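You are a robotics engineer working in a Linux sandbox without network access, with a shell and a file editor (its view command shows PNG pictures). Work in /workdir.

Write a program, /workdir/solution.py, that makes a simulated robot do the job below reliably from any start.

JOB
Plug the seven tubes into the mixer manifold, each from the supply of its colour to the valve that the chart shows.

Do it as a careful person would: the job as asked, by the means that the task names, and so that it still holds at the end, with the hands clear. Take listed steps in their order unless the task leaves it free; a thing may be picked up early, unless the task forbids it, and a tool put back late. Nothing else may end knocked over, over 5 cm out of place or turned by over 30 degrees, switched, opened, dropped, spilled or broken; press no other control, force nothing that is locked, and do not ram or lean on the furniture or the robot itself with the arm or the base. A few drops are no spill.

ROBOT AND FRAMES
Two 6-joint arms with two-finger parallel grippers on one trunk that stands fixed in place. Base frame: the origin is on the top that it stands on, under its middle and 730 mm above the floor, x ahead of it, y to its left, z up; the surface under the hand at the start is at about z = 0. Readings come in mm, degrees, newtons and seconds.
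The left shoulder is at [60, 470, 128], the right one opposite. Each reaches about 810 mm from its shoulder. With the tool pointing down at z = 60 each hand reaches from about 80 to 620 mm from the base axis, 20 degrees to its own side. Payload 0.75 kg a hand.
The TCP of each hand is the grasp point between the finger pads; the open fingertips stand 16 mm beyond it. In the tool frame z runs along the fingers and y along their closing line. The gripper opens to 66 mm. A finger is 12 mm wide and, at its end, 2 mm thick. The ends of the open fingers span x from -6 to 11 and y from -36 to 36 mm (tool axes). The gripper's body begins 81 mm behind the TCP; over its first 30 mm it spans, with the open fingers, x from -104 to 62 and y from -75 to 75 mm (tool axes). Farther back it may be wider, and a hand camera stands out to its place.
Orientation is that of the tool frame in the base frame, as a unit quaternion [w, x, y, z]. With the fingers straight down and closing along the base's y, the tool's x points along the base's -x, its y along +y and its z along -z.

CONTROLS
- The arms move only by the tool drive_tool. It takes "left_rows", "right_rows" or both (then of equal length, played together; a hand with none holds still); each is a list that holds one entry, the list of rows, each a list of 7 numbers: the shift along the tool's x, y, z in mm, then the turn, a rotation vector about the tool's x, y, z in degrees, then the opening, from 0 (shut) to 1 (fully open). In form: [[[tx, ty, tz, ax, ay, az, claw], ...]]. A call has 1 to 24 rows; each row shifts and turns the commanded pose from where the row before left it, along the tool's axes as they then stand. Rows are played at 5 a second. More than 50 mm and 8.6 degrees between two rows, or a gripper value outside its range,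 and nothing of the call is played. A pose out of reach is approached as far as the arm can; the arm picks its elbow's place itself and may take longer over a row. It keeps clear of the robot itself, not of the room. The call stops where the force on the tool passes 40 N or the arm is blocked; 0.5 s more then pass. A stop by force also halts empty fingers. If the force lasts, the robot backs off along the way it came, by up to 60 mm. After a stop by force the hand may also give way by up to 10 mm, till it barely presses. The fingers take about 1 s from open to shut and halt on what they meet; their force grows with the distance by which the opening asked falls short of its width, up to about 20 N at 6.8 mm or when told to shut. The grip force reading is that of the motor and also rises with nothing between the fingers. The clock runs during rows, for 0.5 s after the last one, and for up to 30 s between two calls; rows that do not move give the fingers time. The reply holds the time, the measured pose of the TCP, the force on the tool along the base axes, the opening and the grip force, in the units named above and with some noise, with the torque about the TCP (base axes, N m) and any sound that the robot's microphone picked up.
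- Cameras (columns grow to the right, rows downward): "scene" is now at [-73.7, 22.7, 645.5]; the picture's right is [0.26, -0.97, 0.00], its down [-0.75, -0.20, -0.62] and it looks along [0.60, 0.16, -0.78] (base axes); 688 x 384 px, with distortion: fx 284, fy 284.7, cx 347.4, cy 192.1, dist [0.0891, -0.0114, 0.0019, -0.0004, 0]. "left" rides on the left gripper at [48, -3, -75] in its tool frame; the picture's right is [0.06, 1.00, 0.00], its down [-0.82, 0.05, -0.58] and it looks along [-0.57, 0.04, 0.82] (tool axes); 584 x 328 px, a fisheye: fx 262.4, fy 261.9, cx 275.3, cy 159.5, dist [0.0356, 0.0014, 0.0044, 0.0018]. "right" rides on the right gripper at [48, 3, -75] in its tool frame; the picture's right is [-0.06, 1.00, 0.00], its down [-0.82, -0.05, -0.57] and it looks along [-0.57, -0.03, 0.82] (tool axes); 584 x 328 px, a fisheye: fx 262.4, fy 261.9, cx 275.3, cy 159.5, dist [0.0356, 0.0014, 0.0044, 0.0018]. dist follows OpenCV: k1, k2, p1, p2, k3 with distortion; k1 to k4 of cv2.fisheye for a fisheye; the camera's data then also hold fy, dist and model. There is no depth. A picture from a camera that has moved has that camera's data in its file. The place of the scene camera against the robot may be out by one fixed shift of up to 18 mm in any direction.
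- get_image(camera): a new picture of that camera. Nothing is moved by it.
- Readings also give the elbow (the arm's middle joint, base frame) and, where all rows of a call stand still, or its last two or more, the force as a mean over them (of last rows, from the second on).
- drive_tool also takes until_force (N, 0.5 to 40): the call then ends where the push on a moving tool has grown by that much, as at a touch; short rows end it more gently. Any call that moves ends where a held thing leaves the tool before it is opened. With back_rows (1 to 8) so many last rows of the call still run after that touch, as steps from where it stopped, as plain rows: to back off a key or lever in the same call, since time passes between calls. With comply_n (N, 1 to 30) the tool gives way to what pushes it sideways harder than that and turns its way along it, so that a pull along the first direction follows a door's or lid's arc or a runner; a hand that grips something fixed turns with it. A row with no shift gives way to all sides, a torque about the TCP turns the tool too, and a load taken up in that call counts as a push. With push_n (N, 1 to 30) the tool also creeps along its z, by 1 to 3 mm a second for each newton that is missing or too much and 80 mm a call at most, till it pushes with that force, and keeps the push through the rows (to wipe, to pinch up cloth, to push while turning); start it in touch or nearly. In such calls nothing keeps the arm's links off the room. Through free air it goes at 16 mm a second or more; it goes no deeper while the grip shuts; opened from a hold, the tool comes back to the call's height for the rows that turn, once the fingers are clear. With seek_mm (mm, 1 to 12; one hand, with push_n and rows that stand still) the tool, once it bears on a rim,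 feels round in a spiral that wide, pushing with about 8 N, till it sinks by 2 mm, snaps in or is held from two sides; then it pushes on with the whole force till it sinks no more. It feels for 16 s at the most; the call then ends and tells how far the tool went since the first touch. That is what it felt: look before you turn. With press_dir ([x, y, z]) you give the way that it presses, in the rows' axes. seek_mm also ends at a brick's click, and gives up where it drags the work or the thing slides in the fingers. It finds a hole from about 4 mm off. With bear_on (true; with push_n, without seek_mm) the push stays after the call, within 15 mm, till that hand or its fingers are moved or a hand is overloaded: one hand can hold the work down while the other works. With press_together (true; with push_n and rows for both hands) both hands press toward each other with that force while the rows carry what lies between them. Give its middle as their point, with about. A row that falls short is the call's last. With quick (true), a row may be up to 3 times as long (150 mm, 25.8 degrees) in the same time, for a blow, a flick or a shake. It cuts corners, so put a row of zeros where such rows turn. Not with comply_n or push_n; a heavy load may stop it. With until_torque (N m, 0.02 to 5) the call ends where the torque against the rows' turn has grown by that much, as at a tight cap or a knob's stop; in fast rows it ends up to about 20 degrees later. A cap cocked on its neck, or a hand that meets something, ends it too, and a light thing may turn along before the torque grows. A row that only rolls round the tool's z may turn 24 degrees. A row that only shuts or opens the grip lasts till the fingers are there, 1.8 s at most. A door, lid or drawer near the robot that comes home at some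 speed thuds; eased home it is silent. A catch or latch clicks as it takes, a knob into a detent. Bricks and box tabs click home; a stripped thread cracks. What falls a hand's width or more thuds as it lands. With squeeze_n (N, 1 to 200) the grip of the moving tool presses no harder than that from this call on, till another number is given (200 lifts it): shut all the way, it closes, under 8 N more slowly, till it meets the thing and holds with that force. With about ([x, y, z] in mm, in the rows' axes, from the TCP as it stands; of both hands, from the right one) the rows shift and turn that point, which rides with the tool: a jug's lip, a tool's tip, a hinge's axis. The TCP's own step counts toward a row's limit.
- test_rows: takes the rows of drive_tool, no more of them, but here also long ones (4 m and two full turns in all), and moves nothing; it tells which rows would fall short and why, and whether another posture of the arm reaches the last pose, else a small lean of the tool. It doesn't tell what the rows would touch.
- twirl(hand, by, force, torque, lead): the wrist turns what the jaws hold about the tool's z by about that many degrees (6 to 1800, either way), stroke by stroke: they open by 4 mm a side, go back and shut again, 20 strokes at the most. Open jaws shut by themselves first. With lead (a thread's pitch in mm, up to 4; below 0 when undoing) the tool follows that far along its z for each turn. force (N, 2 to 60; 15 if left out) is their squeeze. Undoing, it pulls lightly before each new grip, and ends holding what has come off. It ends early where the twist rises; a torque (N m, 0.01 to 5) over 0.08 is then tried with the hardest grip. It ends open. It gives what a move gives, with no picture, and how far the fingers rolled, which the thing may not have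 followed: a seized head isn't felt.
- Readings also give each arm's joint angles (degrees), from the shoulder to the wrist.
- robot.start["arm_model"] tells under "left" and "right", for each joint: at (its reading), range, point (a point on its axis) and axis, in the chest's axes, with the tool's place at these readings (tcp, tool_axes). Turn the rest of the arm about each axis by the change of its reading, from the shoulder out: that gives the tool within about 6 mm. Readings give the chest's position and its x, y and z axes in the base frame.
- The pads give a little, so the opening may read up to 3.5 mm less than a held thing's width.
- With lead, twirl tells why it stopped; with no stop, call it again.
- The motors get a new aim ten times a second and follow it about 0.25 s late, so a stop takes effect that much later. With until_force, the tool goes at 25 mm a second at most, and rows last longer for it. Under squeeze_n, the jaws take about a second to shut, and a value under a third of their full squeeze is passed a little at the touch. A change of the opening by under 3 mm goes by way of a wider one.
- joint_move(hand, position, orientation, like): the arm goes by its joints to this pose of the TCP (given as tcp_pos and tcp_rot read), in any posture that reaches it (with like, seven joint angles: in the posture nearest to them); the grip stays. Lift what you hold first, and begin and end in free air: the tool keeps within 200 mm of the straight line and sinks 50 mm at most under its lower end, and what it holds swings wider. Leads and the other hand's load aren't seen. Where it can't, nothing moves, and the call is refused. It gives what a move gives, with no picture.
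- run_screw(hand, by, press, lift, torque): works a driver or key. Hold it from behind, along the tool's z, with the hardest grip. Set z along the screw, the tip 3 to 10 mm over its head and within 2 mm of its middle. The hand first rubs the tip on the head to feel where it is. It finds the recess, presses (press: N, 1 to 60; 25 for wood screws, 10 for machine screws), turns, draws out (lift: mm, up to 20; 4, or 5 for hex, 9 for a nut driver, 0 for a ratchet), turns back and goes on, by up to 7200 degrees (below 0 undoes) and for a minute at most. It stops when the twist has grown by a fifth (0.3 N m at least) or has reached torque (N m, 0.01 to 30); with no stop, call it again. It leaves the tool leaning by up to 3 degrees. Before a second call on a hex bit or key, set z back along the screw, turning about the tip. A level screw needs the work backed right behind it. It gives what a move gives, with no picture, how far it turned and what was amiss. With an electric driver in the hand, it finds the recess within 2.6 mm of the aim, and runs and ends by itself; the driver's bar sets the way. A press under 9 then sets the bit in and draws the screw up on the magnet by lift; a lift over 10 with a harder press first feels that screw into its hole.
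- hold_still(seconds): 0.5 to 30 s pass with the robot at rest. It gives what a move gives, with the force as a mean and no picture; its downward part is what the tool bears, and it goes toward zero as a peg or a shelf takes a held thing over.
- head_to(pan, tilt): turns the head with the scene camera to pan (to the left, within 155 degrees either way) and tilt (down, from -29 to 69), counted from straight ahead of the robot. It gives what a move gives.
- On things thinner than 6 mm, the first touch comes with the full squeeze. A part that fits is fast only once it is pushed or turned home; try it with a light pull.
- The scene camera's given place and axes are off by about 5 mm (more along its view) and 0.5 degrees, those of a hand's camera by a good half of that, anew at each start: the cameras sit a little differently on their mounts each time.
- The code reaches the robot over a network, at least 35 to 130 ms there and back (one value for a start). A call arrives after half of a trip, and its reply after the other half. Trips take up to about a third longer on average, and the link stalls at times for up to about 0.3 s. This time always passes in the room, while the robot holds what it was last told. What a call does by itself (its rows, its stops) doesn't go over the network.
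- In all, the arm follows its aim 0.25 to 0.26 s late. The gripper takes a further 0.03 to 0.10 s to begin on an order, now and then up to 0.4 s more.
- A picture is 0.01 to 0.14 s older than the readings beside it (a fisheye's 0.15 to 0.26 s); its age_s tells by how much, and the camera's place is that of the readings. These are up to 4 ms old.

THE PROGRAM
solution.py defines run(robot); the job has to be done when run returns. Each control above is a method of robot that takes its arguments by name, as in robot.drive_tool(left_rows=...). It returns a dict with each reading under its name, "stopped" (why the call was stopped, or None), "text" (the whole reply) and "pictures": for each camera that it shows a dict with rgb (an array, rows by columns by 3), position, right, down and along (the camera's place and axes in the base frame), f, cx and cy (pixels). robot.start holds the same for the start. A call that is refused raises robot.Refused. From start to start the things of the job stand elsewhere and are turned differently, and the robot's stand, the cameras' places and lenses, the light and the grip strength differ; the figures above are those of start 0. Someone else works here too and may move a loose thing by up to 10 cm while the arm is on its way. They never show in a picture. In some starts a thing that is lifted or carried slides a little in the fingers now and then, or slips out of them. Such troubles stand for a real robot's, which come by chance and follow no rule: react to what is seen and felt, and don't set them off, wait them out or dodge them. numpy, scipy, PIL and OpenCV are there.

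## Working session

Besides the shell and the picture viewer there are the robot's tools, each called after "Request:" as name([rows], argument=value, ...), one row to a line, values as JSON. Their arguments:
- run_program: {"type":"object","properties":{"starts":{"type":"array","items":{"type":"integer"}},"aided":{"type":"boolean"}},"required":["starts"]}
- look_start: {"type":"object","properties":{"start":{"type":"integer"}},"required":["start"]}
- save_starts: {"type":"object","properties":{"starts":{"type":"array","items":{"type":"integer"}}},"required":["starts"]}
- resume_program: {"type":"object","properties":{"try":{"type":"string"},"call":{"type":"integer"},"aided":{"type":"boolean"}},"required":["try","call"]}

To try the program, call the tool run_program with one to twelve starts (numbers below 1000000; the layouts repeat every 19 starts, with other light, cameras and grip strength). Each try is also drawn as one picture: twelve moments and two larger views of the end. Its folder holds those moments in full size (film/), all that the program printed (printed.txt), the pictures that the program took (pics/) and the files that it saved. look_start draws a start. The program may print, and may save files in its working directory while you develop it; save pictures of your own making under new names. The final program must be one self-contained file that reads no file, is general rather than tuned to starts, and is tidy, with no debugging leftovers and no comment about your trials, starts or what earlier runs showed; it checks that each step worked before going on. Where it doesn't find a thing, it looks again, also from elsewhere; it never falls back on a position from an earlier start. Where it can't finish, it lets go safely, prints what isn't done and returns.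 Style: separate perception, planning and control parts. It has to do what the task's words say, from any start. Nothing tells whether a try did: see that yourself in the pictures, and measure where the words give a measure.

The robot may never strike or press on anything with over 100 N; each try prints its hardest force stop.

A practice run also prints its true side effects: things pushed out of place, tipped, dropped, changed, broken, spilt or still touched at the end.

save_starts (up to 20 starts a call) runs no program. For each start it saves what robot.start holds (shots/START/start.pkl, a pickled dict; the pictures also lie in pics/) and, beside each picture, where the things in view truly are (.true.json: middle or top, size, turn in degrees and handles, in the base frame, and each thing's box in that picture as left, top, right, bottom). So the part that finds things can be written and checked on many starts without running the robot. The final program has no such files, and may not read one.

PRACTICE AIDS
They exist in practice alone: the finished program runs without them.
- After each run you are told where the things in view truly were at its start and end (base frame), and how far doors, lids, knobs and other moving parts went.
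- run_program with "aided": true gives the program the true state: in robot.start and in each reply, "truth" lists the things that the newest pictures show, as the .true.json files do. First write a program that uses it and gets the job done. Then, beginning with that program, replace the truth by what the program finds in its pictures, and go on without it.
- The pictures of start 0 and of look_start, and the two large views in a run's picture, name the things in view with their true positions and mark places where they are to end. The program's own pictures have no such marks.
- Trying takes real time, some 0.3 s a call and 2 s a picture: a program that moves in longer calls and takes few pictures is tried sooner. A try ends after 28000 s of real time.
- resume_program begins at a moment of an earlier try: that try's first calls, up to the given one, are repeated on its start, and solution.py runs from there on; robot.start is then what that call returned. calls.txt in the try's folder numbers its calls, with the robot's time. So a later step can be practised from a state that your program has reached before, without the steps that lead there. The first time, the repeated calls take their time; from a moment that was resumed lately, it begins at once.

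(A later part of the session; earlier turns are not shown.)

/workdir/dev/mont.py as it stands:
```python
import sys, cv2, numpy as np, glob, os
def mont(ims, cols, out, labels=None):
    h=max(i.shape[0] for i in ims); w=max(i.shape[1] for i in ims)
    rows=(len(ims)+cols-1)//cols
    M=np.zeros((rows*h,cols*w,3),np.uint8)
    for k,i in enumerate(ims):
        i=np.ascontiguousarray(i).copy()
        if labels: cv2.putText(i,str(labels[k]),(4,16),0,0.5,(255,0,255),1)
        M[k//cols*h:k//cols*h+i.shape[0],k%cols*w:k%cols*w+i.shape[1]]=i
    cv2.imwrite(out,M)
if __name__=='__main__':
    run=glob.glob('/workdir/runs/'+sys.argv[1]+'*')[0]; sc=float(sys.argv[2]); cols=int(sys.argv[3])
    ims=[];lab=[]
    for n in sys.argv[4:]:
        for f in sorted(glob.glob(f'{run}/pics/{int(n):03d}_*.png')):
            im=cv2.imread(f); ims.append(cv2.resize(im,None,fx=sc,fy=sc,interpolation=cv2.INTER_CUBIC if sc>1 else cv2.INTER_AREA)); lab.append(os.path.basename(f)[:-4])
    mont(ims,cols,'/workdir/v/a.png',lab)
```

```bash
cd /workdir; md5sum solution.py; cat dev/fin.py; ls runs/058_start13302; head -c 600 runs/058_start13302/calls.txt; echo; for d in runs/058_start*; do echo "== $d: $(cat $d/printed.txt | tr '\n' '|' | cut -c1-400)  $(grep -oE 'snap|thud|pop|crack|stopped' $d/calls.txt | sort | uniq -c | tr '\n' ' ')"; done; python3 dev/fin.py '058*'
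```

```text
b1b495e78b849d3681edeb00089ec6a4  solution.py
# final close-up and scene picture of each run, from pics/
import glob,sys,cv2,numpy as np,os
sys.path.append('/workdir/dev')
from mont import mont
ims=[];lab=[]
for d in sorted(glob.glob('/workdir/runs/'+sys.argv[1]),key=lambda d:int(d.split('start')[-1])):
    a=cv2.imread(sorted(glob.glob(d+'/pics/*_left.png'))[-1])[0:170,120:440]
    b=cv2.imread(sorted(glob.glob(d+'/pics/*_scene.png'))[-1])[130:250,250:400]
    ims.append(np.hstack([a,cv2.resize(b,(212,170),interpolation=cv2.INTER_CUBIC)])); lab.append(d.split('start')[-1])
mont(ims,3,'/workdir/v/a.png',lab)
calls.txt
film
film.png
pics
printed.txt
solution.py
1 0.1 s get_image
2 0.2 s get_image
3 3.4 s drive_tool
4 5.2 s drive_tool
5 6.3 s head_to
6 7.4 s hold_still
7 7.5 s get_image
8 11.9 s drive_tool
9 12.0 s get_image
10 15.7 s drive_tool
11 15.8 s get_image
12 18.8 s drive_tool
13 18.9 s get_image
14 21.5 s drive_tool
15 21.5 s get_image
16 27.7 s drive_tool
17 30.7 s drive_tool
18 30.8 s get_image
19 34.1 s drive_tool
20 34.2 s get_image
21 36.9 s drive_tool
22 37.0 s get_image
23 43.3 s drive_tool
24 45.1 s drive_tool
25 48.7 s drive_tool
26 48.8 s get_image
27 52.0 s drive_tool
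28 52.1 s get_image
29 56.5 s drive_tool
30 56.6 s get_image
31
== runs/058_start13302: All seven tubes are plugged in as the chart shows.|  
== runs/058_start15794: All seven tubes are plugged in as the chart shows.|  
== runs/058_start18284: All seven tubes are plugged in as the chart shows.|  
== runs/058_start20774: All seven tubes are plugged in as the chart shows.|  
== runs/058_start23264: All seven tubes are plugged in as the chart shows.|  
== runs/058_start25759: All seven tubes are plugged in as the chart shows.|  
== runs/058_start28251: All seven tubes are plugged in as the chart shows.|  
== runs/058_start30724: All seven tubes are plugged in as the chart shows.|  
== runs/058_start33216: All seven tubes are plugged in as the chart shows.|  
== runs/058_start35710: All seven tubes are plugged in as the chart shows.|  
== runs/058_start38200: All seven tubes are plugged in as the chart shows.|  
== runs/058_start40691: All seven tubes are plugged in as the chart shows.|  
```

View /workdir/v/a.png

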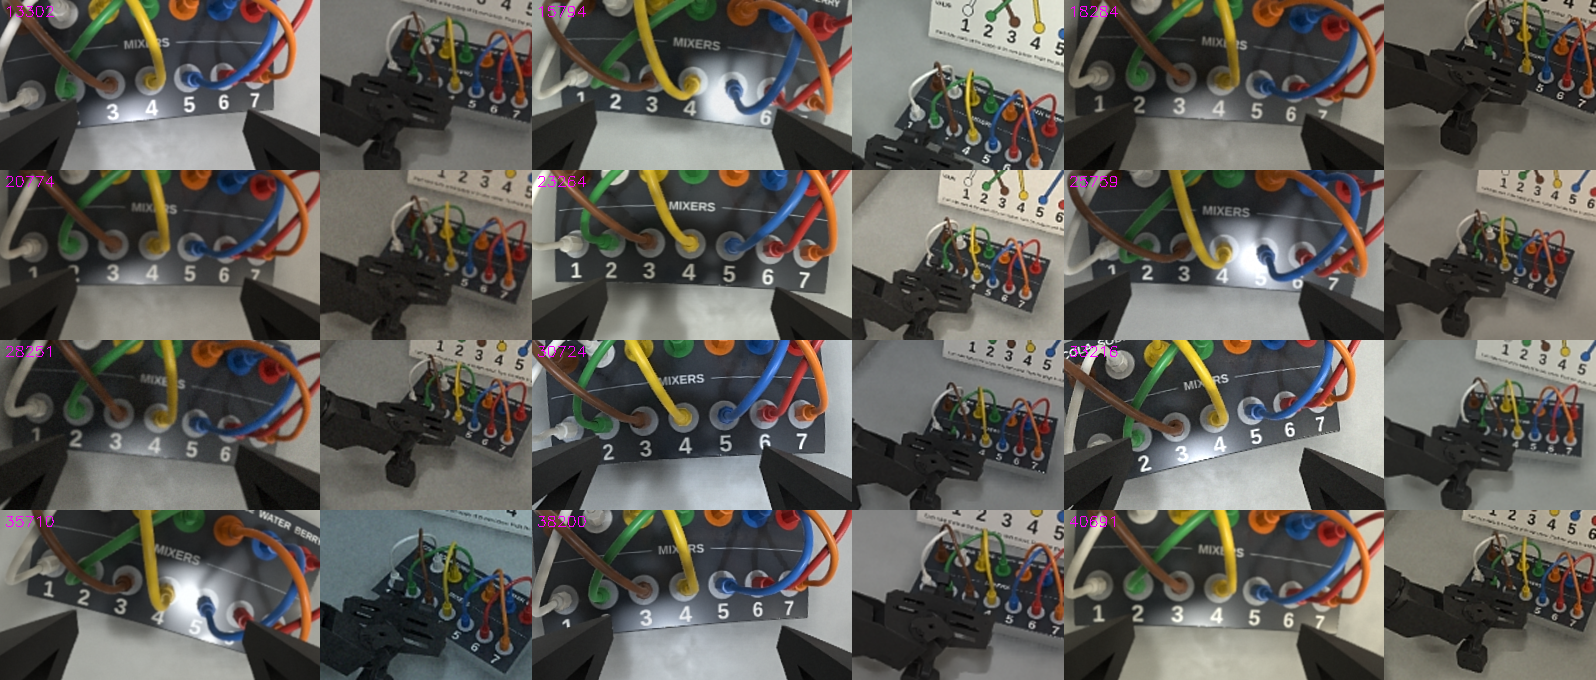

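View /workdir/runs/058_start25759/film.png

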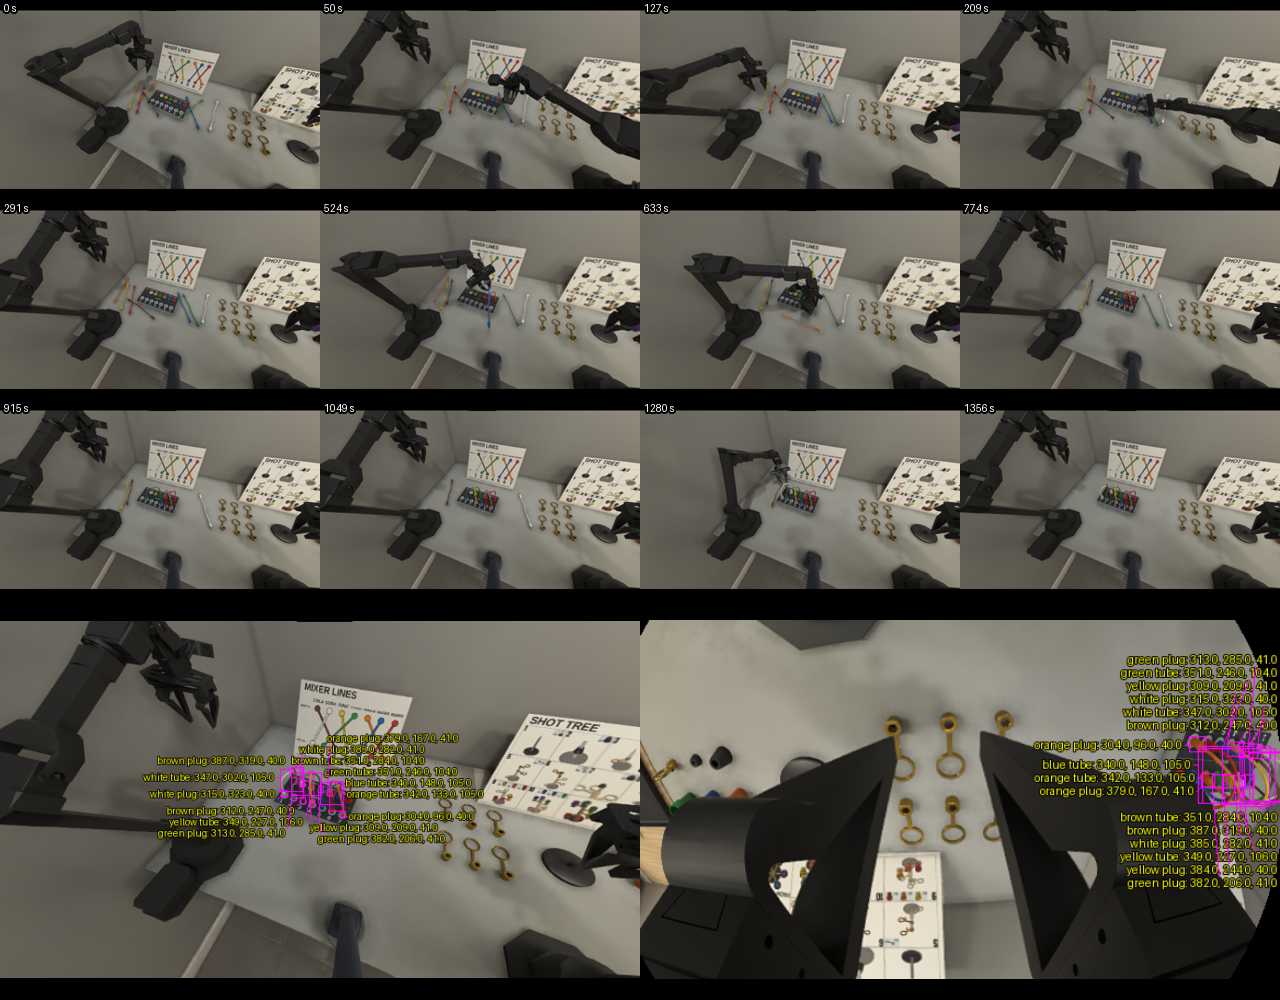

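Request:
run_program(starts=[57000,75566,94137,112702,131267,149831,168396,186947,205512,224081,242632,261210], aided=false)

```text
start 57000: the program ran to its end; ended at 1733 s after 1041 calls; force stops 0; side effects: none; picture: runs/059_start57000/film.png
truly, at the start (base frame, mm): brown tube middle [448.0, 405.0, 5.0]; brown plug middle [327.0, 399.0, 7.0], turned 94.0 degrees; brown plug middle [570.0, 409.0, 7.0], turned 91.0 degrees; white tube middle [261.0, -110.0, 5.0]; white plug middle [140.0, -128.0, 7.0], turned 98.0 degrees; white plug middle [382.0, -93.0, 7.0], turned 98.0 degrees; yellow tube middle [481.0, 481.0, 5.0]; yellow plug middle [359.0, 475.0, 7.0], turned 93.0 degrees; yellow plug middle [603.0, 487.0, 7.0], turned 93.0 degrees; green tube middle [349.0, -2.0, 5.0]; green plug middle [227.0, 1.0, 7.0], turned 89.0 degrees; green plug middle [471.0, -5.0, 7.0], turned 89.0 degrees; orange tube middle [366.0, 370.0, 5.0]; orange plug middle [244.0, 368.0, 7.0], turned 91.0 degrees; orange plug middle [488.0, 373.0, 7.0], turned 91.0 degrees; blue tube middle [369.0, -52.0, 5.0]
truly, at the end (base frame, mm): brown tube middle [403.0, 252.0, 105.0]; brown plug middle [366.0, 211.0, 40.0], turned -135.0 degrees; brown plug middle [436.0, 289.0, 41.0], turned -43.0 degrees; white tube middle [398.0, 269.0, 105.0]; white plug middle [437.0, 251.0, 40.0], turned 180.0 degrees; white plug middle [363.0, 287.0, 40.0], turned -31.0 degrees; yellow tube middle [403.0, 195.0, 106.0]; yellow plug middle [367.0, 173.0, 40.0], turned -136.0 degrees; yellow plug middle [438.0, 213.0, 41.0], turned -45.0 degrees; green tube middle [414.0, 243.0, 64.0]; green plug middle [439.0, 176.0, 40.0], turned 180.0 degrees; green plug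 middle [377.0, 344.0, 14.0], turned -153.0 degrees; orange tube middle [406.0, 99.0, 105.0]; orange plug middle [371.0, 60.0, 40.0], turned -136.0 degrees; orange plug middle [440.0, 137.0, 41.0], turned -43.0 degrees; blue tube middle [402.0, 116.0, 105.0]
Setback: the free green plug is out of reach.
Setback: the free green plug is out of reach.
Setback: the free green plug is out of reach.
Setback: the free green plug is out of reach.
Setback: the free green plug was not found.
Setback: the free green plug is out of reach.
Setback: the free green plug is out of reach.
Setback: the free green plug is out of reach.
Setback: the free green plug is out of reach.
Setback: the free green plug is out of reach.
Setback: the free green plug was not found.
Setback: the free green plug is out of reach.
Setback: the green tube was not seen at its supply.
Setback: the free green plug is out of reach.
Setback: the free green plug is out of reach.
Setback: the green tube was not seen at its supply.
Setback: the free green plug is out of reach.
Setback: the free green plug is out of reach.
Setback: the free green plug is out of reach.
Setback: the free green plug was not found.
Setback: the free green plug is out of reach.
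Setback: the free green plug was not found.
Setback: the free green plug was not found.
Setback: the free green plug is out of reach.
Setback: the green tube was not seen at its supply.
Setback: the free green plug is out of reach.
Not done: green valve.

start 75566: the program ran to its end; ended at 1022 s after 665 calls; force stops 0; side effects: none; picture: runs/059_start75566/film.png
truly, at the start (base frame, mm): brown tube middle [302.0, 408.0, 5.0]; brown plug middle [181.0, 394.0, 7.0], turned 97.0 degrees; brown plug middle [424.0, 422.0, 7.0], turned 97.0 degrees; white tube middle [412.0, -128.0, 5.0]; white plug middle [297.0, -168.0, 7.0], turned 109.0 degrees; white plug middle [527.0, -87.0, 7.0], turned 109.0 degrees; yellow tube middle [307.0, 505.0, 5.0]; yellow plug middle [186.0, 494.0, 7.0], turned 95.0 degrees; yellow plug middle [428.0, 519.0, 7.0], turned 97.0 degrees; green tube middle [279.0, 23.0, 5.0]; green plug middle [160.0, 47.0, 7.0], turned 78.0 degrees; green plug middle [399.0, -2.0, 7.0], turned 78.0 degrees; orange tube middle [366.0, 357.0, 5.0]; orange plug middle [246.0, 335.0, 7.0], turned 100.0 degrees; orange plug middle [486.0, 379.0, 7.0], turned 100.0 degrees; blue tube middle [351.0, -54.0, 5.0]
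truly, at the end (base frame, mm): brown tube middle [425.0, 270.0, 105.0]; brown plug middle [384.0, 235.0, 41.0], turned -154.0 degrees; brown plug middle [464.0, 301.0, 40.0], turned -29.0 degrees; white tube middle [421.0, 287.0, 106.0]; white plug middle [460.0, 264.0, 41.0], turned -161.0 degrees; white plug middle [392.0, 310.0, 41.0], turned -25.0 degrees; yellow tube middle [418.0, 213.0, 106.0]; yellow plug middle [378.0, 197.0, 40.0], turned -128.0 degrees; yellow plug middle [455.0, 226.0, 40.0], turned -30.0 degrees; green tube middle [422.0, 231.0, 103.0]; green plug middle [450.0, 189.0, 40.0], turned 143.0 degrees; green plug middle [388.0, 273.0, 40.0], turned 42.0 degrees; orange tube middle [405.0, 119.0, 105.0]; orange plug middle [365.0, 84.0, 40.0], turned -131.0 degrees; orange plug middle [445.0, 150.0, 41.0], turned -38.0 degrees; blue tube middle [401.0, 135.0, 105.0]
All seven tubes are plugged in as the chart shows.

start 94137: the program ran to its end; ended at 1078 s after 669 calls; force stops 0; side effects: none; picture: runs/059_start94137/film.png
truly, at the start (base frame, mm): brown tube middle [319.0, 376.0, 5.0]; brown plug middle [221.0, 303.0, 7.0], turned 127.0 degrees; brown plug middle [418.0, 446.0, 7.0], turned 124.0 degrees; white tube middle [451.0, -126.0, 5.0]; white plug middle [334.0, -92.0, 7.0], turned 74.0 degrees; white plug middle [568.0, -160.0, 7.0], turned 74.0 degrees; yellow tube middle [469.0, 476.0, 5.0]; yellow plug middle [347.0, 475.0, 7.0], turned 90.0 degrees; yellow plug middle [591.0, 476.0, 7.0], turned 90.0 degrees; green tube middle [307.0, 13.0, 5.0]; green plug middle [185.0, 16.0, 7.0], turned 89.0 degrees; green plug middle [429.0, 10.0, 7.0], turned 89.0 degrees; orange tube middle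 [353.0, 419.0, 9.0]; orange plug middle [264.0, 502.0, 7.0], turned -134.0 degrees; orange plug middle [449.0, 345.0, 7.0], turned -126.0 degrees; blue tube middle [297.0, -42.0, 5.0]
truly, at the end (base frame, mm): brown tube middle [371.0, 271.0, 104.0]; brown plug middle [334.0, 232.0, 40.0], turned -167.0 degrees; brown plug middle [405.0, 309.0, 40.0], turned -44.0 degrees; white tube middle [366.0, 287.0, 105.0]; white plug middle [406.0, 271.0, 40.0], turned 179.0 degrees; white plug middle [332.0, 308.0, 41.0], turned -6.0 degrees; yellow tube middle [371.0, 215.0, 106.0]; yellow plug middle [335.0, 194.0, 40.0], turned -133.0 degrees; yellow plug middle [406.0, 233.0, 40.0], turned -44.0 degrees; green tube middle [373.0, 233.0, 103.0]; green plug middle [407.0, 195.0, 40.0], turned 133.0 degrees; green plug middle [333.0, 270.0, 40.0], turned 46.0 degrees; orange tube middle [374.0, 116.0, 106.0]; orange plug middle [338.0, 80.0, 41.0], turned -87.0 degrees; orange plug middle [407.0, 156.0, 41.0], turned -90.0 degrees; blue tube middle [368.0, 136.0, 105.0]
All seven tubes are plugged in as the chart shows.

start 112702: the program ran to its end; ended at 1085 s after 691 calls; force stops 0; side effects: none; picture: runs/059_start112702/film.png
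truly, at the start (base frame, mm): brown tube middle [363.0, 417.0, 5.0]; brown plug middle [241.0, 417.0, 7.0], turned 90.0 degrees; brown plug middle [485.0, 418.0, 7.0], turned 90.0 degrees; white tube middle [324.0, -92.0, 5.0]; white plug middle [202.0, -93.0, 7.0], turned 91.0 degrees; white plug middle [446.0, -90.0, 7.0], turned 91.0 degrees; yellow tube middle [305.0, 489.0, 5.0]; yellow plug middle [187.0, 460.0, 7.0], turned 104.0 degrees; yellow plug middle [424.0, 518.0, 7.0], turned 104.0 degrees; green tube middle [476.0, -20.0, 8.0]; green plug middle [355.0, -27.0, 8.0], turned 92.0 degrees; green plug middle [598.0, -14.0, 7.0], turned 93.0 degrees; orange tube middle [337.0, 347.0, 5.0]; orange plug middle [217.0, 323.0, 7.0], turned 101.0 degrees; orange plug middle [456.0, 370.0, 7.0], turned 101.0 degrees; blue tube middle [326.0, 11.0, 5.0]
truly, at the end (base frame, mm): brown tube middle [363.0, 270.0, 104.0]; brown plug middle [330.0, 228.0, 40.0], turned -177.0 degrees; brown plug middle [394.0, 311.0, 40.0], turned -42.0 degrees; white tube middle [356.0, 287.0, 105.0]; white plug middle [398.0, 273.0, 41.0], turned -179.0 degrees; white plug middle [322.0, 304.0, 40.0], turned -33.0 degrees; yellow tube middle [370.0, 214.0, 106.0]; yellow plug middle [334.0, 190.0, 40.0], turned 180.0 degrees; yellow plug middle [402.0, 235.0, 41.0], turned -44.0 degrees; green tube middle [369.0, 233.0, 103.0]; green plug middle [406.0, 198.0, 40.0], turned 179.0 degrees; green plug middle [326.0, 266.0, 40.0], turned 18.0 degrees; orange tube middle [379.0, 117.0, 105.0]; orange plug middle [346.0, 77.0, 40.0], turned 93.0 degrees; orange plug middle [410.0, 159.0, 41.0], turned 91.0 degrees; blue tube middle [373.0, 135.0, 105.0]
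All seven tubes are plugged in as the chart shows.

start 131267: the program ran to its end; ended at 1025 s after 650 calls; force stops 0; side effects: none; picture: runs/059_start131267/film.png
truly, at the start (base frame, mm): brown tube middle [500.0, 436.0, 5.0]; brown plug middle [386.0, 393.0, 7.0], turned 111.0 degrees; brown plug middle [615.0, 476.0, 7.0], turned 108.0 degrees; white tube middle [403.0, -92.0, 5.0]; white plug middle [281.0, -98.0, 7.0], turned 93.0 degrees; white plug middle [525.0, -86.0, 7.0], turned 93.0 degrees; yellow tube middle [309.0, 514.0, 5.0]; yellow plug middle [190.0, 542.0, 7.0], turned 77.0 degrees; yellow plug middle [427.0, 486.0, 7.0], turned 77.0 degrees; green tube middle [338.0, 21.0, 5.0]; green plug middle [216.0, 25.0, 7.0], turned 88.0 degrees; green plug middle [460.0, 18.0, 7.0], turned 88.0 degrees; orange tube middle [383.0, 352.0, 5.0]; orange plug middle [262.0, 362.0, 7.0], turned 85.0 degrees; orange plug middle [505.0, 342.0, 7.0], turned 85.0 degrees; blue tube middle [270.0, -48.0, 5.0]
truly, at the end (base frame, mm): brown tube middle [386.0, 265.0, 105.0]; brown plug middle [347.0, 226.0, 41.0], turned -179.0 degrees; brown plug middle [421.0, 300.0, 40.0], turned -43.0 degrees; white tube middle [381.0, 282.0, 105.0]; white plug middle [420.0, 262.0, 40.0], turned 180.0 degrees; white plug middle [348.0, 302.0, 40.0], turned -15.0 degrees; yellow tube middle [385.0, 208.0, 106.0]; yellow plug middle [346.0, 188.0, 40.0], turned 171.0 degrees; yellow plug middle [419.0, 224.0, 40.0], turned -44.0 degrees; green tube middle [387.0, 226.0, 103.0]; green plug middle [418.0, 187.0, 40.0], turned 178.0 degrees; green plug middle [348.0, 264.0, 40.0], turned 17.0 degrees; orange tube middle [382.0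, 110.0, 106.0]; orange plug middle [344.0, 75.0, 40.0], turned 88.0 degrees; orange plug middle [417.0, 148.0, 41.0], turned 90.0 degrees; blue tube middle [378.0, 129.0, 105.0]
All seven tubes are plugged in as the chart shows.

start 149831: the program ran to its end; ended at 991 s after 651 calls; force stops 0; side effects: none; picture: runs/059_start149831/film.png
truly, at the start (base frame, mm): brown tube middle [331.0, 416.0, 5.0]; brown plug middle [209.0, 426.0, 7.0], turned 85.0 degrees; brown plug middle [452.0, 406.0, 7.0], turned 85.0 degrees; white tube middle [357.0, -133.0, 5.0]; white plug middle [237.0, -112.0, 7.0], turned 80.0 degrees; white plug middle [478.0, -154.0, 7.0], turned 80.0 degrees; yellow tube middle [446.0, 536.0, 5.0]; yellow plug middle [327.0, 566.0, 7.0], turned 76.0 degrees; yellow plug middle [564.0, 506.0, 7.0], turned 76.0 degrees; green tube middle [324.0, 1.0, 5.0]; green plug middle [202.0, 3.0, 7.0], turned 89.0 degrees; green plug middle [446.0, -1.0, 7.0], turned 89.0 degrees; orange tube middle [376.0, 363.0, 5.0]; orange plug middle [254.0, 367.0, 7.0], turned 88.0 degrees; orange plug middle [498.0, 360.0, 7.0], turned 88.0 degrees; blue tube middle [417.0, -59.0, 5.0]
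truly, at the end (base frame, mm): brown tube middle [345.0, 260.0, 105.0]; brown plug middle [315.0, 215.0, 41.0], turned -178.0 degrees; brown plug middle [371.0, 303.0, 41.0], turned -45.0 degrees; white tube middle [337.0, 277.0, 105.0]; white plug middle [379.0, 266.0, 40.0], turned -179.0 degrees; white plug middle [300.0, 290.0, 40.0], turned 10.0 degrees; yellow tube middle [355.0, 205.0, 106.0]; yellow plug middle [322.0, 178.0, 41.0], turned -164.0 degrees; yellow plug middle [386.0, 229.0, 41.0], turned -43.0 degrees; green tube middle [354.0, 223.0, 103.0]; green plug middle [393.0, 192.0, 40.0], turned -180.0 degrees; green plug middle [308.0, 252.0, 40.0], turned -3.0 degrees; orange tube middle [373.0, 111.0, 105.0]; orange plug middle [344.0, 66.0, 40.0], turned -133.0 degrees; orange plug middle [400.0, 154.0, 40.0], turned -43.0 degrees; blue tube middle [364.0, 127.0, 106.0]
All seven tubes are plugged in as the chart shows.

start 168396: the program ran to its end; ended at 1043 s after 664 calls; force stops 0; side effects: none; picture: runs/059_start168396/film.png
truly, at the start (base frame, mm): brown tube middle [290.0, 395.0, 5.0]; brown plug middle [168.0, 385.0, 7.0], turned 95.0 degrees; brown plug middle [411.0, 405.0, 7.0], turned 95.0 degrees; white tube middle [341.0, -128.0, 5.0]; white plug middle [219.0, -138.0, 7.0], turned 95.0 degrees; white plug middle [462.0, -117.0, 7.0], turned 95.0 degrees; yellow tube middle [419.0, 494.0, 5.0]; yellow plug middle [326.0, 416.0, 7.0], turned 128.0 degrees; yellow plug middle [506.0, 579.0, 7.0], turned 136.0 degrees; green tube middle [347.0, 24.0, 5.0]; green plug middle [226.0, 45.0, 7.0], turned 80.0 degrees; green plug middle [467.0, 2.0, 7.0], turned 80.0 degrees; orange tube middle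 [353.0, 373.0, 5.0]; orange plug middle [231.0, 367.0, 7.0], turned 93.0 degrees; orange plug middle [475.0, 379.0, 7.0], turned 93.0 degrees; blue tube middle [343.0, -60.0, 5.0]
truly, at the end (base frame, mm): brown tube middle [350.0, 256.0, 105.0]; brown plug middle [316.0, 217.0, 41.0], turned -144.0 degrees; brown plug middle [383.0, 297.0, 40.0], turned -43.0 degrees; white tube middle [345.0, 274.0, 105.0]; white plug middle [386.0, 259.0, 41.0], turned -179.0 degrees; white plug middle [311.0, 293.0, 40.0], turned 11.0 degrees; yellow tube middle [354.0, 201.0, 106.0]; yellow plug middle [319.0, 179.0, 40.0], turned -122.0 degrees; yellow plug middle [389.0, 221.0, 41.0], turned -44.0 degrees; green tube middle [354.0, 217.0, 103.0]; green plug middle [391.0, 184.0, 40.0], turned 0.0 degrees; green plug middle [314.0, 255.0, 40.0], turned -163.0 degrees; orange tube middle [361.0, 107.0, 105.0]; orange plug middle [327.0, 66.0, 40.0], turned -131.0 degrees; orange plug middle [393.0, 145.0, 40.0], turned -43.0 degrees; blue tube middle [355.0, 124.0, 105.0]
All seven tubes are plugged in as the chart shows.

start 186947: the program ran to its end; ended at 1022 s after 672 calls; force stops 0; side effects: none; picture: runs/059_start186947/film.png
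truly, at the start (base frame, mm): brown tube middle [385.0, 415.0, 5.0]; brown plug middle [263.0, 415.0, 7.0], turned 90.0 degrees; brown plug middle [507.0, 415.0, 7.0], turned 90.0 degrees; white tube middle [422.0, -111.0, 5.0]; white plug middle [301.0, -96.0, 7.0], turned 83.0 degrees; white plug middle [543.0, -127.0, 7.0], turned 83.0 degrees; yellow tube middle [307.0, 477.0, 5.0]; yellow plug middle [191.0, 438.0, 7.0], turned 108.0 degrees; yellow plug middle [423.0, 514.0, 7.0], turned 108.0 degrees; green tube middle [358.0, -5.0, 5.0]; green plug middle [236.0, -7.0, 7.0], turned 91.0 degrees; green plug middle [480.0, -3.0, 7.0], turned 91.0 degrees; orange tube middle [388.0, 354.0, 5.0]; orange plug middle [266.0, 348.0, 7.0], turned 92.0 degrees; orange plug middle [510.0, 359.0, 7.0], turned 92.0 degrees; blue tube middle [463.0, -74.0, 5.0]
truly, at the end (base frame, mm): brown tube middle [435.0, 262.0, 105.0]; brown plug middle [395.0, 226.0, 40.0], turned -145.0 degrees; brown plug middle [473.0, 295.0, 40.0], turned -30.0 degrees; white tube middle [431.0, 278.0, 105.0]; white plug middle [470.0, 257.0, 40.0], turned -160.0 degrees; white plug middle [401.0, 301.0, 42.0], turned -28.0 degrees; yellow tube middle [431.0, 205.0, 107.0]; yellow plug middle [391.0, 188.0, 41.0], turned -143.0 degrees; yellow plug middle [467.0, 220.0, 41.0], turned -30.0 degrees; green tube middle [434.0, 224.0, 103.0]; green plug middle [464.0, 182.0, 40.0], turned -167.0 degrees; green plug middle [398.0, 264.0, 41.0], turned 0.0 degrees; orange tube middle [422.0, 110.0, 105.0]; orange plug middle [382.0, 75.0, 40.0], turned -88.0 degrees; orange plug middle [460.0, 143.0, 40.0], turned -79.0 degrees; blue tube middle [418.0, 128.0, 105.0]
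All seven tubes are plugged in as the chart shows.

start 205512: the program ran to its end; ended at 2321 s after 1379 calls; force stops 0; side effects: none; picture: runs/059_start205512/film.png
truly, at the start (base frame, mm): brown tube middle [220.0, 338.0, 6.0]; brown plug middle [109.0, 288.0, 7.0], turned 114.0 degrees; brown plug middle [331.0, 388.0, 8.0], turned 115.0 degrees; white tube middle [267.0, -117.0, 6.0]; white plug middle [160.0, -176.0, 7.0], turned 118.0 degrees; white plug middle [374.0, -58.0, 8.0], turned 120.0 degrees; yellow tube middle [409.0, 530.0, 5.0]; yellow plug middle [287.0, 522.0, 7.0], turned 94.0 degrees; yellow plug middle [531.0, 538.0, 7.0], turned 94.0 degrees; green tube middle [329.0, 115.0, 6.0]; green plug middle [207.0, 115.0, 21.0], turned 89.0 degrees; green plug middle [453.0, 116.0, 18.0], turned 94.0 degrees; orange tube middle [315.0, 374.0, 5.0]; orange plug middle [193.0, 379.0, 7.0], turned 88.0 degrees; orange plug middle [437.0, 369.0, 7.0], turned 88.0 degrees; blue tube middle [331.0, -79.0, 5.0]
truly, at the end (base frame, mm): brown tube middle [358.0, 315.0, 105.0]; brown plug middle [318.0, 275.0, 41.0], turned -179.0 degrees; brown plug middle [392.0, 348.0, 41.0], turned -45.0 degrees; white tube middle [353.0, 333.0, 106.0]; white plug middle [391.0, 311.0, 42.0], turned -178.0 degrees; white plug middle [320.0, 351.0, 40.0], turned -11.0 degrees; yellow tube middle [354.0, 258.0, 107.0]; yellow plug middle [317.0, 237.0, 42.0], turned -178.0 degrees; yellow plug middle [390.0, 272.0, 41.0], turned -44.0 degrees; green tube middle [365.0, 90.0, 4.0]; green plug middle [264.0, 29.0, 8.0], turned 124.0 degrees; green plug middle [469.0, 90.0, 10.0], turned 76.0 degrees; orange tube middle [351.0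, 163.0, 108.0]; orange plug middle [313.0, 124.0, 44.0], turned -135.0 degrees; orange plug middle [387.0, 196.0, 43.0], turned -45.0 degrees; blue tube middle [347.0, 180.0, 108.0]
Setback: the fingers missed the green tube.
Setback: the fingers missed the green tube.
Setback: the manifold cannot be moved any farther.
Setback: the fingers missed the green tube.
Setback: the fingers missed the green tube.
Setback: the fingers missed the green tube.
Setback: the fingers missed the green tube.
Setback: the manifold cannot be moved any farther.
Setback: the fingers missed the green tube.
Setback: the manifold cannot be moved any farther.
Setback: the manifold cannot be moved any farther.
Setback: the manifold cannot be moved any farther.
Setback: the manifold cannot be moved any farther.
Setback: the manifold cannot be moved any farther.
Setback: the manifold cannot be moved any farther.
Setback: the manifold cannot be moved any farther.
Setback: the fingers missed the green tube.
Setback: the manifold cannot be moved any farther.
Setback: the manifold cannot be moved any farther.
Setback: the manifold cannot be moved any farther.
Setback: the manifold cannot be moved any farther.
Setback: the manifold cannot be moved any farther.
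Setback: the manifold cannot be moved any farther.
Setback: the manifold cannot be moved any farther.
Setback: the manifold cannot be moved any farther.
Setback: the fingers missed the green tube.
Setback: the manifold cannot be moved any farther.
Setback: the manifold cannot be moved any farther.
Setback: the fingers missed the green tube.
Setback: the manifold cannot be moved any farther.
Setback: the manifold cannot be moved any farther.
Setback: the manifold cannot be moved any farther.
Setback: the manifold cannot be moved any farther.
Not done: green supply, green valve.

start 224081: the program ran to its end; ended at 1273 s after 819 calls; force stops 0; side effects: none; picture: runs/059_start224081/film.png
truly, at the start (base frame, mm): brown tube middle [288.0, 309.0, 30.0]; brown plug middle [224.0, 210.0, 11.0], turned 138.0 degrees; brown plug middle [355.0, 407.0, 11.0], turned 152.0 degrees; white tube middle [405.0, -131.0, 5.0]; white plug middle [284.0, -126.0, 7.0], turned 87.0 degrees; white plug middle [527.0, -137.0, 7.0], turned 87.0 degrees; yellow tube middle [307.0, 474.0, 5.0]; yellow plug middle [192.0, 433.0, 7.0], turned 110.0 degrees; yellow plug middle [422.0, 516.0, 7.0], turned 110.0 degrees; green tube middle [375.0, 18.0, 24.0]; green plug middle [266.0, 69.0, 43.0], turned 67.0 degrees; green plug middle [486.0, -30.0, 9.0], turned 69.0 degrees; orange tube middle [382.0, 397.0, 5.0]; orange plug middle [261.0, 406.0, 8.0], turned 84.0 degrees; orange plug middle [504.0, 390.0, 7.0], turned 88.0 degrees; blue tube middle [362.0, 10.0, 4.0]
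truly, at the end (base frame, mm): brown tube middle [351.0, 286.0, 105.0]; brown plug middle [311.0, 249.0, 40.0], turned 149.0 degrees; brown plug middle [387.0, 320.0, 40.0], turned 0.0 degrees; white tube middle [348.0, 303.0, 105.0]; white plug middle [385.0, 282.0, 40.0], turned -179.0 degrees; white plug middle [315.0, 325.0, 40.0], turned 12.0 degrees; yellow tube middle [348.0, 229.0, 106.0]; yellow plug middle [308.0, 211.0, 40.0], turned 168.0 degrees; yellow plug middle [383.0, 244.0, 40.0], turned -44.0 degrees; green tube middle [351.0, 247.0, 103.0]; green plug middle [380.0, 207.0, 40.0], turned -180.0 degrees; green plug middle [313.0, 287.0, 40.0], turned 7.0 degrees; orange tube middle [341.0, 134.0, 105.0]; orange plug middle [302.0, 97.0, 40.0], turned -134.0 degrees; orange plug middle [378.0, 168.0, 40.0], turned -44.0 degrees; blue tube middle [338.0, 150.0, 105.0]
All seven tubes are plugged in as the chart shows.

start 242632: the program ran to its end; ended at 1079 s after 721 calls; force stops 0; side effects: none; picture: runs/059_start242632/film.png
truly, at the start (base frame, mm): brown tube middle [285.0, 392.0, 24.0]; brown plug middle [223.0, 496.0, 8.0], turned -149.0 degrees; brown plug middle [345.0, 287.0, 42.0], turned -151.0 degrees; white tube middle [340.0, -124.0, 5.0]; white plug middle [221.0, -99.0, 7.0], turned 78.0 degrees; white plug middle [460.0, -149.0, 7.0], turned 78.0 degrees; yellow tube middle [305.0, 405.0, 11.0]; yellow plug middle [199.0, 345.0, 8.0], turned -61.0 degrees; yellow plug middle [410.0, 467.0, 7.0], turned -59.0 degrees; green tube middle [389.0, 1.0, 5.0]; green plug middle [267.0, 5.0, 7.0], turned 88.0 degrees; green plug middle [510.0, -3.0, 7.0], turned 88.0 degrees; orange tube middle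 [367.0, 387.0, 6.0]; orange plug middle [245.0, 392.0, 8.0], turned -4.0 degrees; orange plug middle [489.0, 375.0, 8.0], turned 174.0 degrees; blue tube middle [288.0, -24.0, 5.0]
truly, at the end (base frame, mm): brown tube middle [383.0, 269.0, 105.0]; brown plug middle [415.0, 308.0, 40.0], turned 136.0 degrees; brown plug middle [350.0, 227.0, 41.0], turned 40.0 degrees; white tube middle [378.0, 285.0, 105.0]; white plug middle [418.0, 270.0, 40.0], turned -179.0 degrees; white plug middle [343.0, 302.0, 40.0], turned -6.0 degrees; yellow tube middle [389.0, 212.0, 106.0]; yellow plug middle [352.0, 189.0, 40.0], turned -177.0 degrees; yellow plug middle [421.0, 232.0, 40.0], turned -44.0 degrees; green tube middle [389.0, 231.0, 103.0]; green plug middle [424.0, 195.0, 40.0], turned 180.0 degrees; green plug middle [346.0, 264.0, 40.0], turned 24.0 degrees; orange tube middle [395.0, 118.0, 105.0]; orange plug middle [362.0, 76.0, 40.0], turned -177.0 degrees; orange plug middle [427.0, 156.0, 40.0], turned 2.0 degrees; blue tube middle [390.0, 133.0, 105.0]
All seven tubes are plugged in as the chart shows.

start 261210: the program ran to its end; ended at 1059 s after 698 calls; force stops 0; side effects: none; picture: runs/059_start261210/film.png
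truly, at the start (base frame, mm): brown tube middle [525.0, 453.0, 7.0]; brown plug middle [407.0, 484.0, 8.0], turned 74.0 degrees; brown plug middle [644.0, 426.0, 7.0], turned 78.0 degrees; white tube middle [335.0, -122.0, 5.0]; white plug middle [218.0, -158.0, 7.0], turned 107.0 degrees; white plug middle [451.0, -86.0, 7.0], turned 107.0 degrees; yellow tube middle [299.0, 489.0, 5.0]; yellow plug middle [179.0, 468.0, 7.0], turned 100.0 degrees; yellow plug middle [420.0, 510.0, 7.0], turned 99.0 degrees; green tube middle [313.0, -11.0, 5.0]; green plug middle [191.0, -15.0, 7.0], turned 92.0 degrees; green plug middle [435.0, -7.0, 7.0], turned 92.0 degrees; orange tube middle [550.0, 445.0, 12.0]; orange plug middle [464.0, 358.0, 8.0], turned -135.0 degrees; orange plug middle [642.0, 523.0, 8.0], turned 40.0 degrees; blue tube middle [467.0, -63.0, 5.0]
truly, at the end (base frame, mm): brown tube middle [424.0, 263.0, 105.0]; brown plug middle [382.0, 229.0, 41.0], turned -132.0 degrees; brown plug middle [464.0, 294.0, 40.0], turned -34.0 degrees; white tube middle [423.0, 280.0, 105.0]; white plug middle [459.0, 257.0, 40.0], turned -165.0 degrees; white plug middle [392.0, 304.0, 40.0], turned -20.0 degrees; yellow tube middle [417.0, 207.0, 106.0]; yellow plug middle [377.0, 191.0, 40.0], turned -144.0 degrees; yellow plug middle [454.0, 219.0, 40.0], turned -33.0 degrees; green tube middle [421.0, 225.0, 103.0]; green plug middle [449.0, 182.0, 40.0], turned -172.0 degrees; green plug middle [387.0, 267.0, 41.0], turned -2.0 degrees; orange tube middle [402.0, 113.0, 106.0]; orange plug middle [362.0, 79.0, 41.0], turned 174.0 degrees; orange plug middle [443.0, 143.0, 40.0], turned 5.0 degrees; blue tube middle [400.0, 128.0, 105.0]
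All seven tubes are plugged in as the chart shows.
```

```bash
cd /workdir; cat dev/dbg.py; cat dev/vv.py; cat dev/mont.py; sed -n 40,80p dev/lib.py; ls runs/059_start57000/pics | wc -l; ls runs/059_start57000/pics | grep png | tr '\n' ' ' | cut -c1-3000
```

```text
# ---- development only ----
import pickle, time, traceback, functools
np.set_printoptions(precision=1, suppress=True, linewidth=200)
DBG = dict(views=[], moves=[], calls=[], truth=[], t=0)
def _wrap(owner, name, after):
    f = owner[name] if isinstance(owner, dict) else getattr(owner, name)
    def g(*a, **k):
        r = f(*a, **k); after(r, *a, **k); return r
    if isinstance(owner, dict): owner[name] = g
    else: setattr(owner, name, g)
class Tap:
    def __init__(s, robot): s.r = robot; s.start = robot.start; s.Refused = robot.Refused; s.n = 0
    def __getattr__(s, name):
        def g(**k):
            r = getattr(s.r, name)(**k); s.n += 1; DBG['n'] = s.n
            DBG['truth'] = r.get('truth', []); DBG['t'] = r.get('time', DBG['t'])
            for l in r['text'].split('\n'):
                if l.startswith('heard'): say(l)
            return r
        return g
def say(*a): print('[%d %.0f]' % (DBG.get('n', 0), DBG['t']), *a)
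def _view(v, owner):
    v.id = len(DBG['views']); arm = isinstance(owner, Arm)
    DBG['views'].append(dict(png=cv2.imencode('.png', v.rgb)[1], pose=(v.pose.p, v.pose.R), focal=v.focal, centre=v.centre, dist=v.dist, fisheye=v.fisheye,
        tool=(owner.pose.p, owner.pose.R) if arm else None, width=owner.width if arm else None, truth=DBG['truth'], n=DBG['n'], where=[f.name for f in traceback.extract_stack() if f.name not in ('g', '_view')][-3:]))
def _plain(x):
    if isinstance(x, View): return ('view', x.id, x.pose.p, x.pose.R, bool(x.clear.all()))
    if isinstance(x, Pose): return ('pose', x.p, x.R)
    if isinstance(x, Tube): return ('tube', x.colour, x.points, x.seen)
    if isinstance(x, Room): return ('room', _plain(vars(x)))
    if isinstance(x, (list, tuple)): return [_plain(y) for y in x]
    if isinstance(x, dict): return {k: _plain(y) for k, y in x.items()}
    return None if callable(x) or isinstance(x, Kinematics) else x
def _true(colour, plug):
    P = [t for t in DBG['truth'] if t['name'] == colour + ' plug']
    if not P or plug is None: return ''
    t = min(P, key=lambda t: length(t['centre'] - plug.p))
    return 'err %s tilt %.0f/%s' % (plug(3 * Z) - t['centre'], angle_between(plug.R[:, 2], -Z), t.get('tilt'))
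def _rec(name, show=None):
    def after(r, *a, **k):
        DBG['calls'].append((name, DBG['n'], _plain(a), _plain(r)))
        m = show and show(r, *a)
        if m is not None and m is not False: say(name, m)
    if name in globals(): _wrap(globals(), name, after)
def _ids(vs): return [v.id for v in vs]
_wrap(Arm, 'look', _view); _wrap(Job, 'scene', _view)
def _move(r, arm, aims):
    DBG['moves'].append((arm.side, DBG['n'], arm.model.joints(arm.aim), arm.model.joints(arm.reported), arm.model.joints(arm.goal) - arm.offsets, arm.sense.copy(), arm.trim.copy(),
                         arm.read('contact_force'), arm.read('ft_torque'), arm.width, arm.pose.p - arm.goal.p))
    if VERBOSE and any(f.name in VERBOSE for f in traceback.extract_stack()): say('  ', arm.side[0], arm.goal.p, 'err', arm.pose.p - arm.goal.p, 'F', arm.read('contact_force'), 'w', arm.width, 'o', np.array(arm.reading[('left' if arm.side=='right' else 'right')+'_contact_force']))
_wrap(Arm, 'play', _move)
_rec('refit_plug', lambda r, v, c, g: '%s %s moved %s %s' % (_ids(v), c, r.p - g.p, _true(c, r)))
_rec('fit_plug', lambda r, v, c, *a: not v[0].clear.all() and not any(f.name in ('find_hanging_plug', 'refit_plug') for f in traceback.extract_stack()) and '%s %s %s pin %s score %.2f %s' % (_ids(v), c, r[0].p, r[0].R[:, 2] * 10, r[1], '' if v[0].clear.all() else _true(c, r[0])))
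_rec('find_held_plug', lambda r, v, c, g: '%s %s %s slant %.1f score %.2f %s' % (_ids(v), c, r[0].p, angle_between(r[0].R[:, 2], Z), r[1], _true(c, DBG['job'].left.pose * r[0])))
_rec('find_hanging_plug', lambda r, v, c, s, *a: r and 'az %.0f dist %.0f z %.0f off %s %s %s' % (bearing(r.p - s[0]) % 360, length(level(r.p - s[0])), r.p[2], r.p - s[-1], _ids(v), _true(c, r)))
_rec('trace_standing_tube')
_rec('track_manifold', lambda r, v, g, *a: (v.id, r and '%s %s' % (r.p - g.p, turn_vector(r.R @ g.R.T))))
_rec('trace_tube')
_rec('lies_on', lambda r, a, b, v: (a.colour, b.colour, bool(r)))
_rec('plan_carry', lambda r, room, m, t, p: r and '%s grip %s z %s release %s over %d' % (t.colour, r[0][0].p, r[0][0].R[:, 2] * 10, r[0][3].p, r[1]))
_wrap(globals(), 'calibrate', lambda r, m, mt, s, *a: len(s) > 4 and say('cal', r[0], r[1].p, r[2].p, r[3]))
VERBOSE = False
def debugged(body):
    def run(robot):
        t0 = time.time()
        try:
            body(Tap(robot))
        except Exception as e:
            say([(f.name, f.lineno) for f in traceback.extract_tb(e.__traceback__) if f.name != 'g'][2:], repr(e))
        finally:
            DBG.pop('job', None); pickle.dump(DBG, open('log.pkl', 'wb'))
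        say('real', time.time() - t0); print(' ' * 3000)
    return run
exec(open('/workdir/dev/lib.py').read())
ims=[];lab=[]
for a in sys.argv[2:]:
    r,ids=a.split(':'); L=Log(r)
    for i in map(int,ids.split(',')):
        v=L.view(i); im=v.rgb[:,:,::-1]
        im=im[:300,40:540] if v.fisheye else cv2.resize(im[90:270,190:490],(500,300),interpolation=cv2.INTER_CUBIC)
        ims.append(im.copy()); lab.append(f'{r[4:]} {i} n{v.n} {v.where[-2]}')
mont(ims,int(sys.argv[1]),'/workdir/v/a.png',lab)
import sys, cv2, numpy as np, glob, os
def mont(ims, cols, out, labels=None):
    h=max(i.shape[0] for i in ims); w=max(i.shape[1] for i in ims)
    rows=(len(ims)+cols-1)//cols
    M=np.zeros((rows*h,cols*w,3),np.uint8)
    for k,i in enumerate(ims):
        i=np.ascontiguousarray(i).copy()
        if labels: cv2.putText(i,str(labels[k]),(4,16),0,0.5,(255,0,255),1)
        M[k//cols*h:k//cols*h+i.shape[0],k%cols*w:k%cols*w+i.shape[1]]=i
    cv2.imwrite(out,M)
if __name__=='__main__':
    run=glob.glob('/workdir/runs/'+sys.argv[1]+'*')[0]; sc=float(sys.argv[2]); cols=int(sys.argv[3])
    ims=[];lab=[]
    for n in sys.argv[4:]:
        for f in sorted(glob.glob(f'{run}/pics/{int(n):03d}_*.png')):
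            im=cv2.imread(f); ims.append(cv2.resize(im,None,fx=sc,fy=sc,interpolation=cv2.INTER_CUBIC if sc>1 else cv2.INTER_AREA)); lab.append(os.path.basename(f)[:-4])
    mont(ims,cols,'/workdir/v/a.png',lab)
            return Pose(*x[1:]) if x[0]=='pose' else Tube(*x[1:])
        if isinstance(x,list): return [s.un(y) for y in x]
        if isinstance(x,dict): return {k:s.un(y) for k,y in x.items()}
        return x
    def calls(s,name,colour=None,ns=None):
        for nm,n,a,r in s.d['calls']:
            if nm==name and (colour is None or a[1]==colour) and (ns is None or n in ns): yield n,s.un(a),s.un(r)
def draw_plug(v,plug,half=45,k=3,col=(255,0,255),others=()):
    c=np.round(v.project(plug.p)).astype(int); im=up(cv2.getRectSubPix(v.rgb,(2*half+1,2*half+1),tuple(map(float,c))),k)
    for pl,cc in [(plug,col)]+[(o,(255,255,0)) for o in others]:
        p,al,f1,f2,_,sh=PLUG_EDGES[:6]; e=pl.local(v.pose.p)-p; f=((e*f1).sum(1)>0).astype(int)+((e*f2).sum(1)>0); m=(f==1)|((f==2)&(sh>0))
        dots(im,v.project(pl(p[m])),k,cc,1,c-half)
    return im

def draw_held(v,plug,half=40,k=4):
    c=np.round(v.project(plug.p)).astype(int); im=up(cv2.getRectSubPix(v.rgb,(2*half+1,2*half+1),tuple(map(float,c))),k)
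    dots(im,v.project(plug(HELD_EDGES[0])),k,(255,255,0),1,c-half); return im
def rooms():
    for s,(a,b,c,d) in pickle.load(open('/workdir/dev/rooms.pkl','rb')).items():
        r=Room(); r.manifold=Pose(a,b); r.chart=Pose(c,d); r.supplies=COLOURS; r.valves=['white','green','brown','yellow','blue','red','orange']; yield s,r
702
000_left.png 000_right.png 000_scene.png 001_left.png 002_right.png 008_scene.png 010_left.png 013_left.png 015_left.png 018_left.png 022_left.png 025_left.png 027_left.png 033_right.png 035_right.png 038_right.png 040_right.png 043_right.png 046_right.png 048_scene.png 049_scene.png 051_left.png 054_left.png 056_left.png 074_left.png 077_left.png 080_left.png 085_left.png 090_left.png 093_left.png 1002_left.png 1004_left.png 1005_scene.png 1007_left.png 1009_left.png 1011_left.png 1013_left.png 1016_scene.png 1019_left.png 1021_left.png 1022_scene.png 1024_left.png 1026_left.png 1028_left.png 1030_left.png 1033_scene.png 1036_left.png 1038_left.png 1039_scene.png 1041_left.png 1043_left.png 1046_left.png 1048_left.png 1050_scene.png 1053_left.png 1055_left.png 1056_scene.png 1058_left.png 1060_left.png 1063_scene.png 1066_left.png 1068_left.png 1069_scene.png 106_scene.png 1071_left.png 1073_left.png 1076_left.png 1078_left.png 1080_scene.png 1083_left.png 1085_left.png 110_left.png 112_left.png 114_left.png 116_left.png 120_left.png 124_left.png 129_left.png 131_left.png 149_scene.png 152_right.png 154_right.png 157_right.png 173_left.png 175_left.png 179_left.png 184_left.png 188_left.png 191_left.png 203_scene.png 206_left.png 208_left.png 211_left.png 213_left.png 216_left.png 220_left.png 225_left.png 227_left.png 242_scene.png 244_left.png 246_left.png 249_left.png 264_left.png 266_left.png 271_left.png 275_left.png 279_left.png 282_left.png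 294_scene.png 297_left.png 299_left.png 301_left.png 303_left.png 306_left.png 311_left.png 315_left.png 317_left.png 335_scene.png 337_right.png 339_right.png 342_right.png 355_left.png 357_left.png 361_left.png 366_left.png 370_left.png 372_left.png 387_scene.png 390_left.png 392_left.png 395_left.png 397_left.png 399_scene.png 402_left.png 404_left.png 405_scene.png 407_left.png 409_left.png 412_left.png 414_left.png 416_scene.png 419_left.png 421_left.png 422_scene.png 424_left.png 426_left.png 428_left.png 432_left.png 434_scene.png 437_left.png 439_left.png 440_scene.png 442_left.png 444_left.png 447_left.png 449_left.png 451_scene.png 454_left.png 456_left.png 457_scene.png 459_left.png 461_left.png 463_left.png 465_left.png 468_scene.png 471_left.png 473_left.png 474_scene.png 476_left.png 478_left.png 480_left.png 482_left.png 484_scene.png 487_left.png 489_left.png 490_scene.png 492_left.png 494_left.png 497_left.png 499_left.png 501_scene.png 504_left.png 506_left.png 507_scene.png 509_left.png 511_left.png 514_left.png 516_left.png 518_scene.png 521_left.png 523_left.png 526_scene.png 528_left.png 530_left.png 532_left.png 546_left.png 548_left.png 551_left.png 556_left.png 560_left.png 562_left.png 573_scene.png 576_left.png 578_left.png 580_left.png 582_left.png 585_left.png 589_left.png 593_left.png 595_left.png 612_scene.png 614_right.png 616_right.png 619_right.png 632_left.png 634_left.png 639_left.png 643_left.png 647_left.png 649_left.png 661_scene.png 664_left.png 666_left.png 668_
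```

```bash
cd /workdir && cat > dev/pp.py <<'EOF'
# pp.py COLS run n n n ... : montage of a run's own pictures
import sys,glob,cv2
sys.path.append('/workdir/dev')
from mont import mont
ims=[];lab=[]
for n in sys.argv[3:]:
    for f in glob.glob(f'/workdir/runs/{sys.argv[2]}/pics/{int(n):03d}_*.png'):
        im=cv2.imread(f); im=cv2.resize(im[110:290,190:490],(500,300),interpolation=cv2.INTER_CUBIC) if 'scene' in f else im[:300,40:540]
        ims.append(im); lab.append(f.split('/')[-1][:-4])
mont(ims,int(sys.argv[1]),'/workdir/v/a.png',lab)
EOF
python3 dev/pp.py 3 059_start57000 335 355 361 366 370 372 387 390 395
```

```text
(no output)
```

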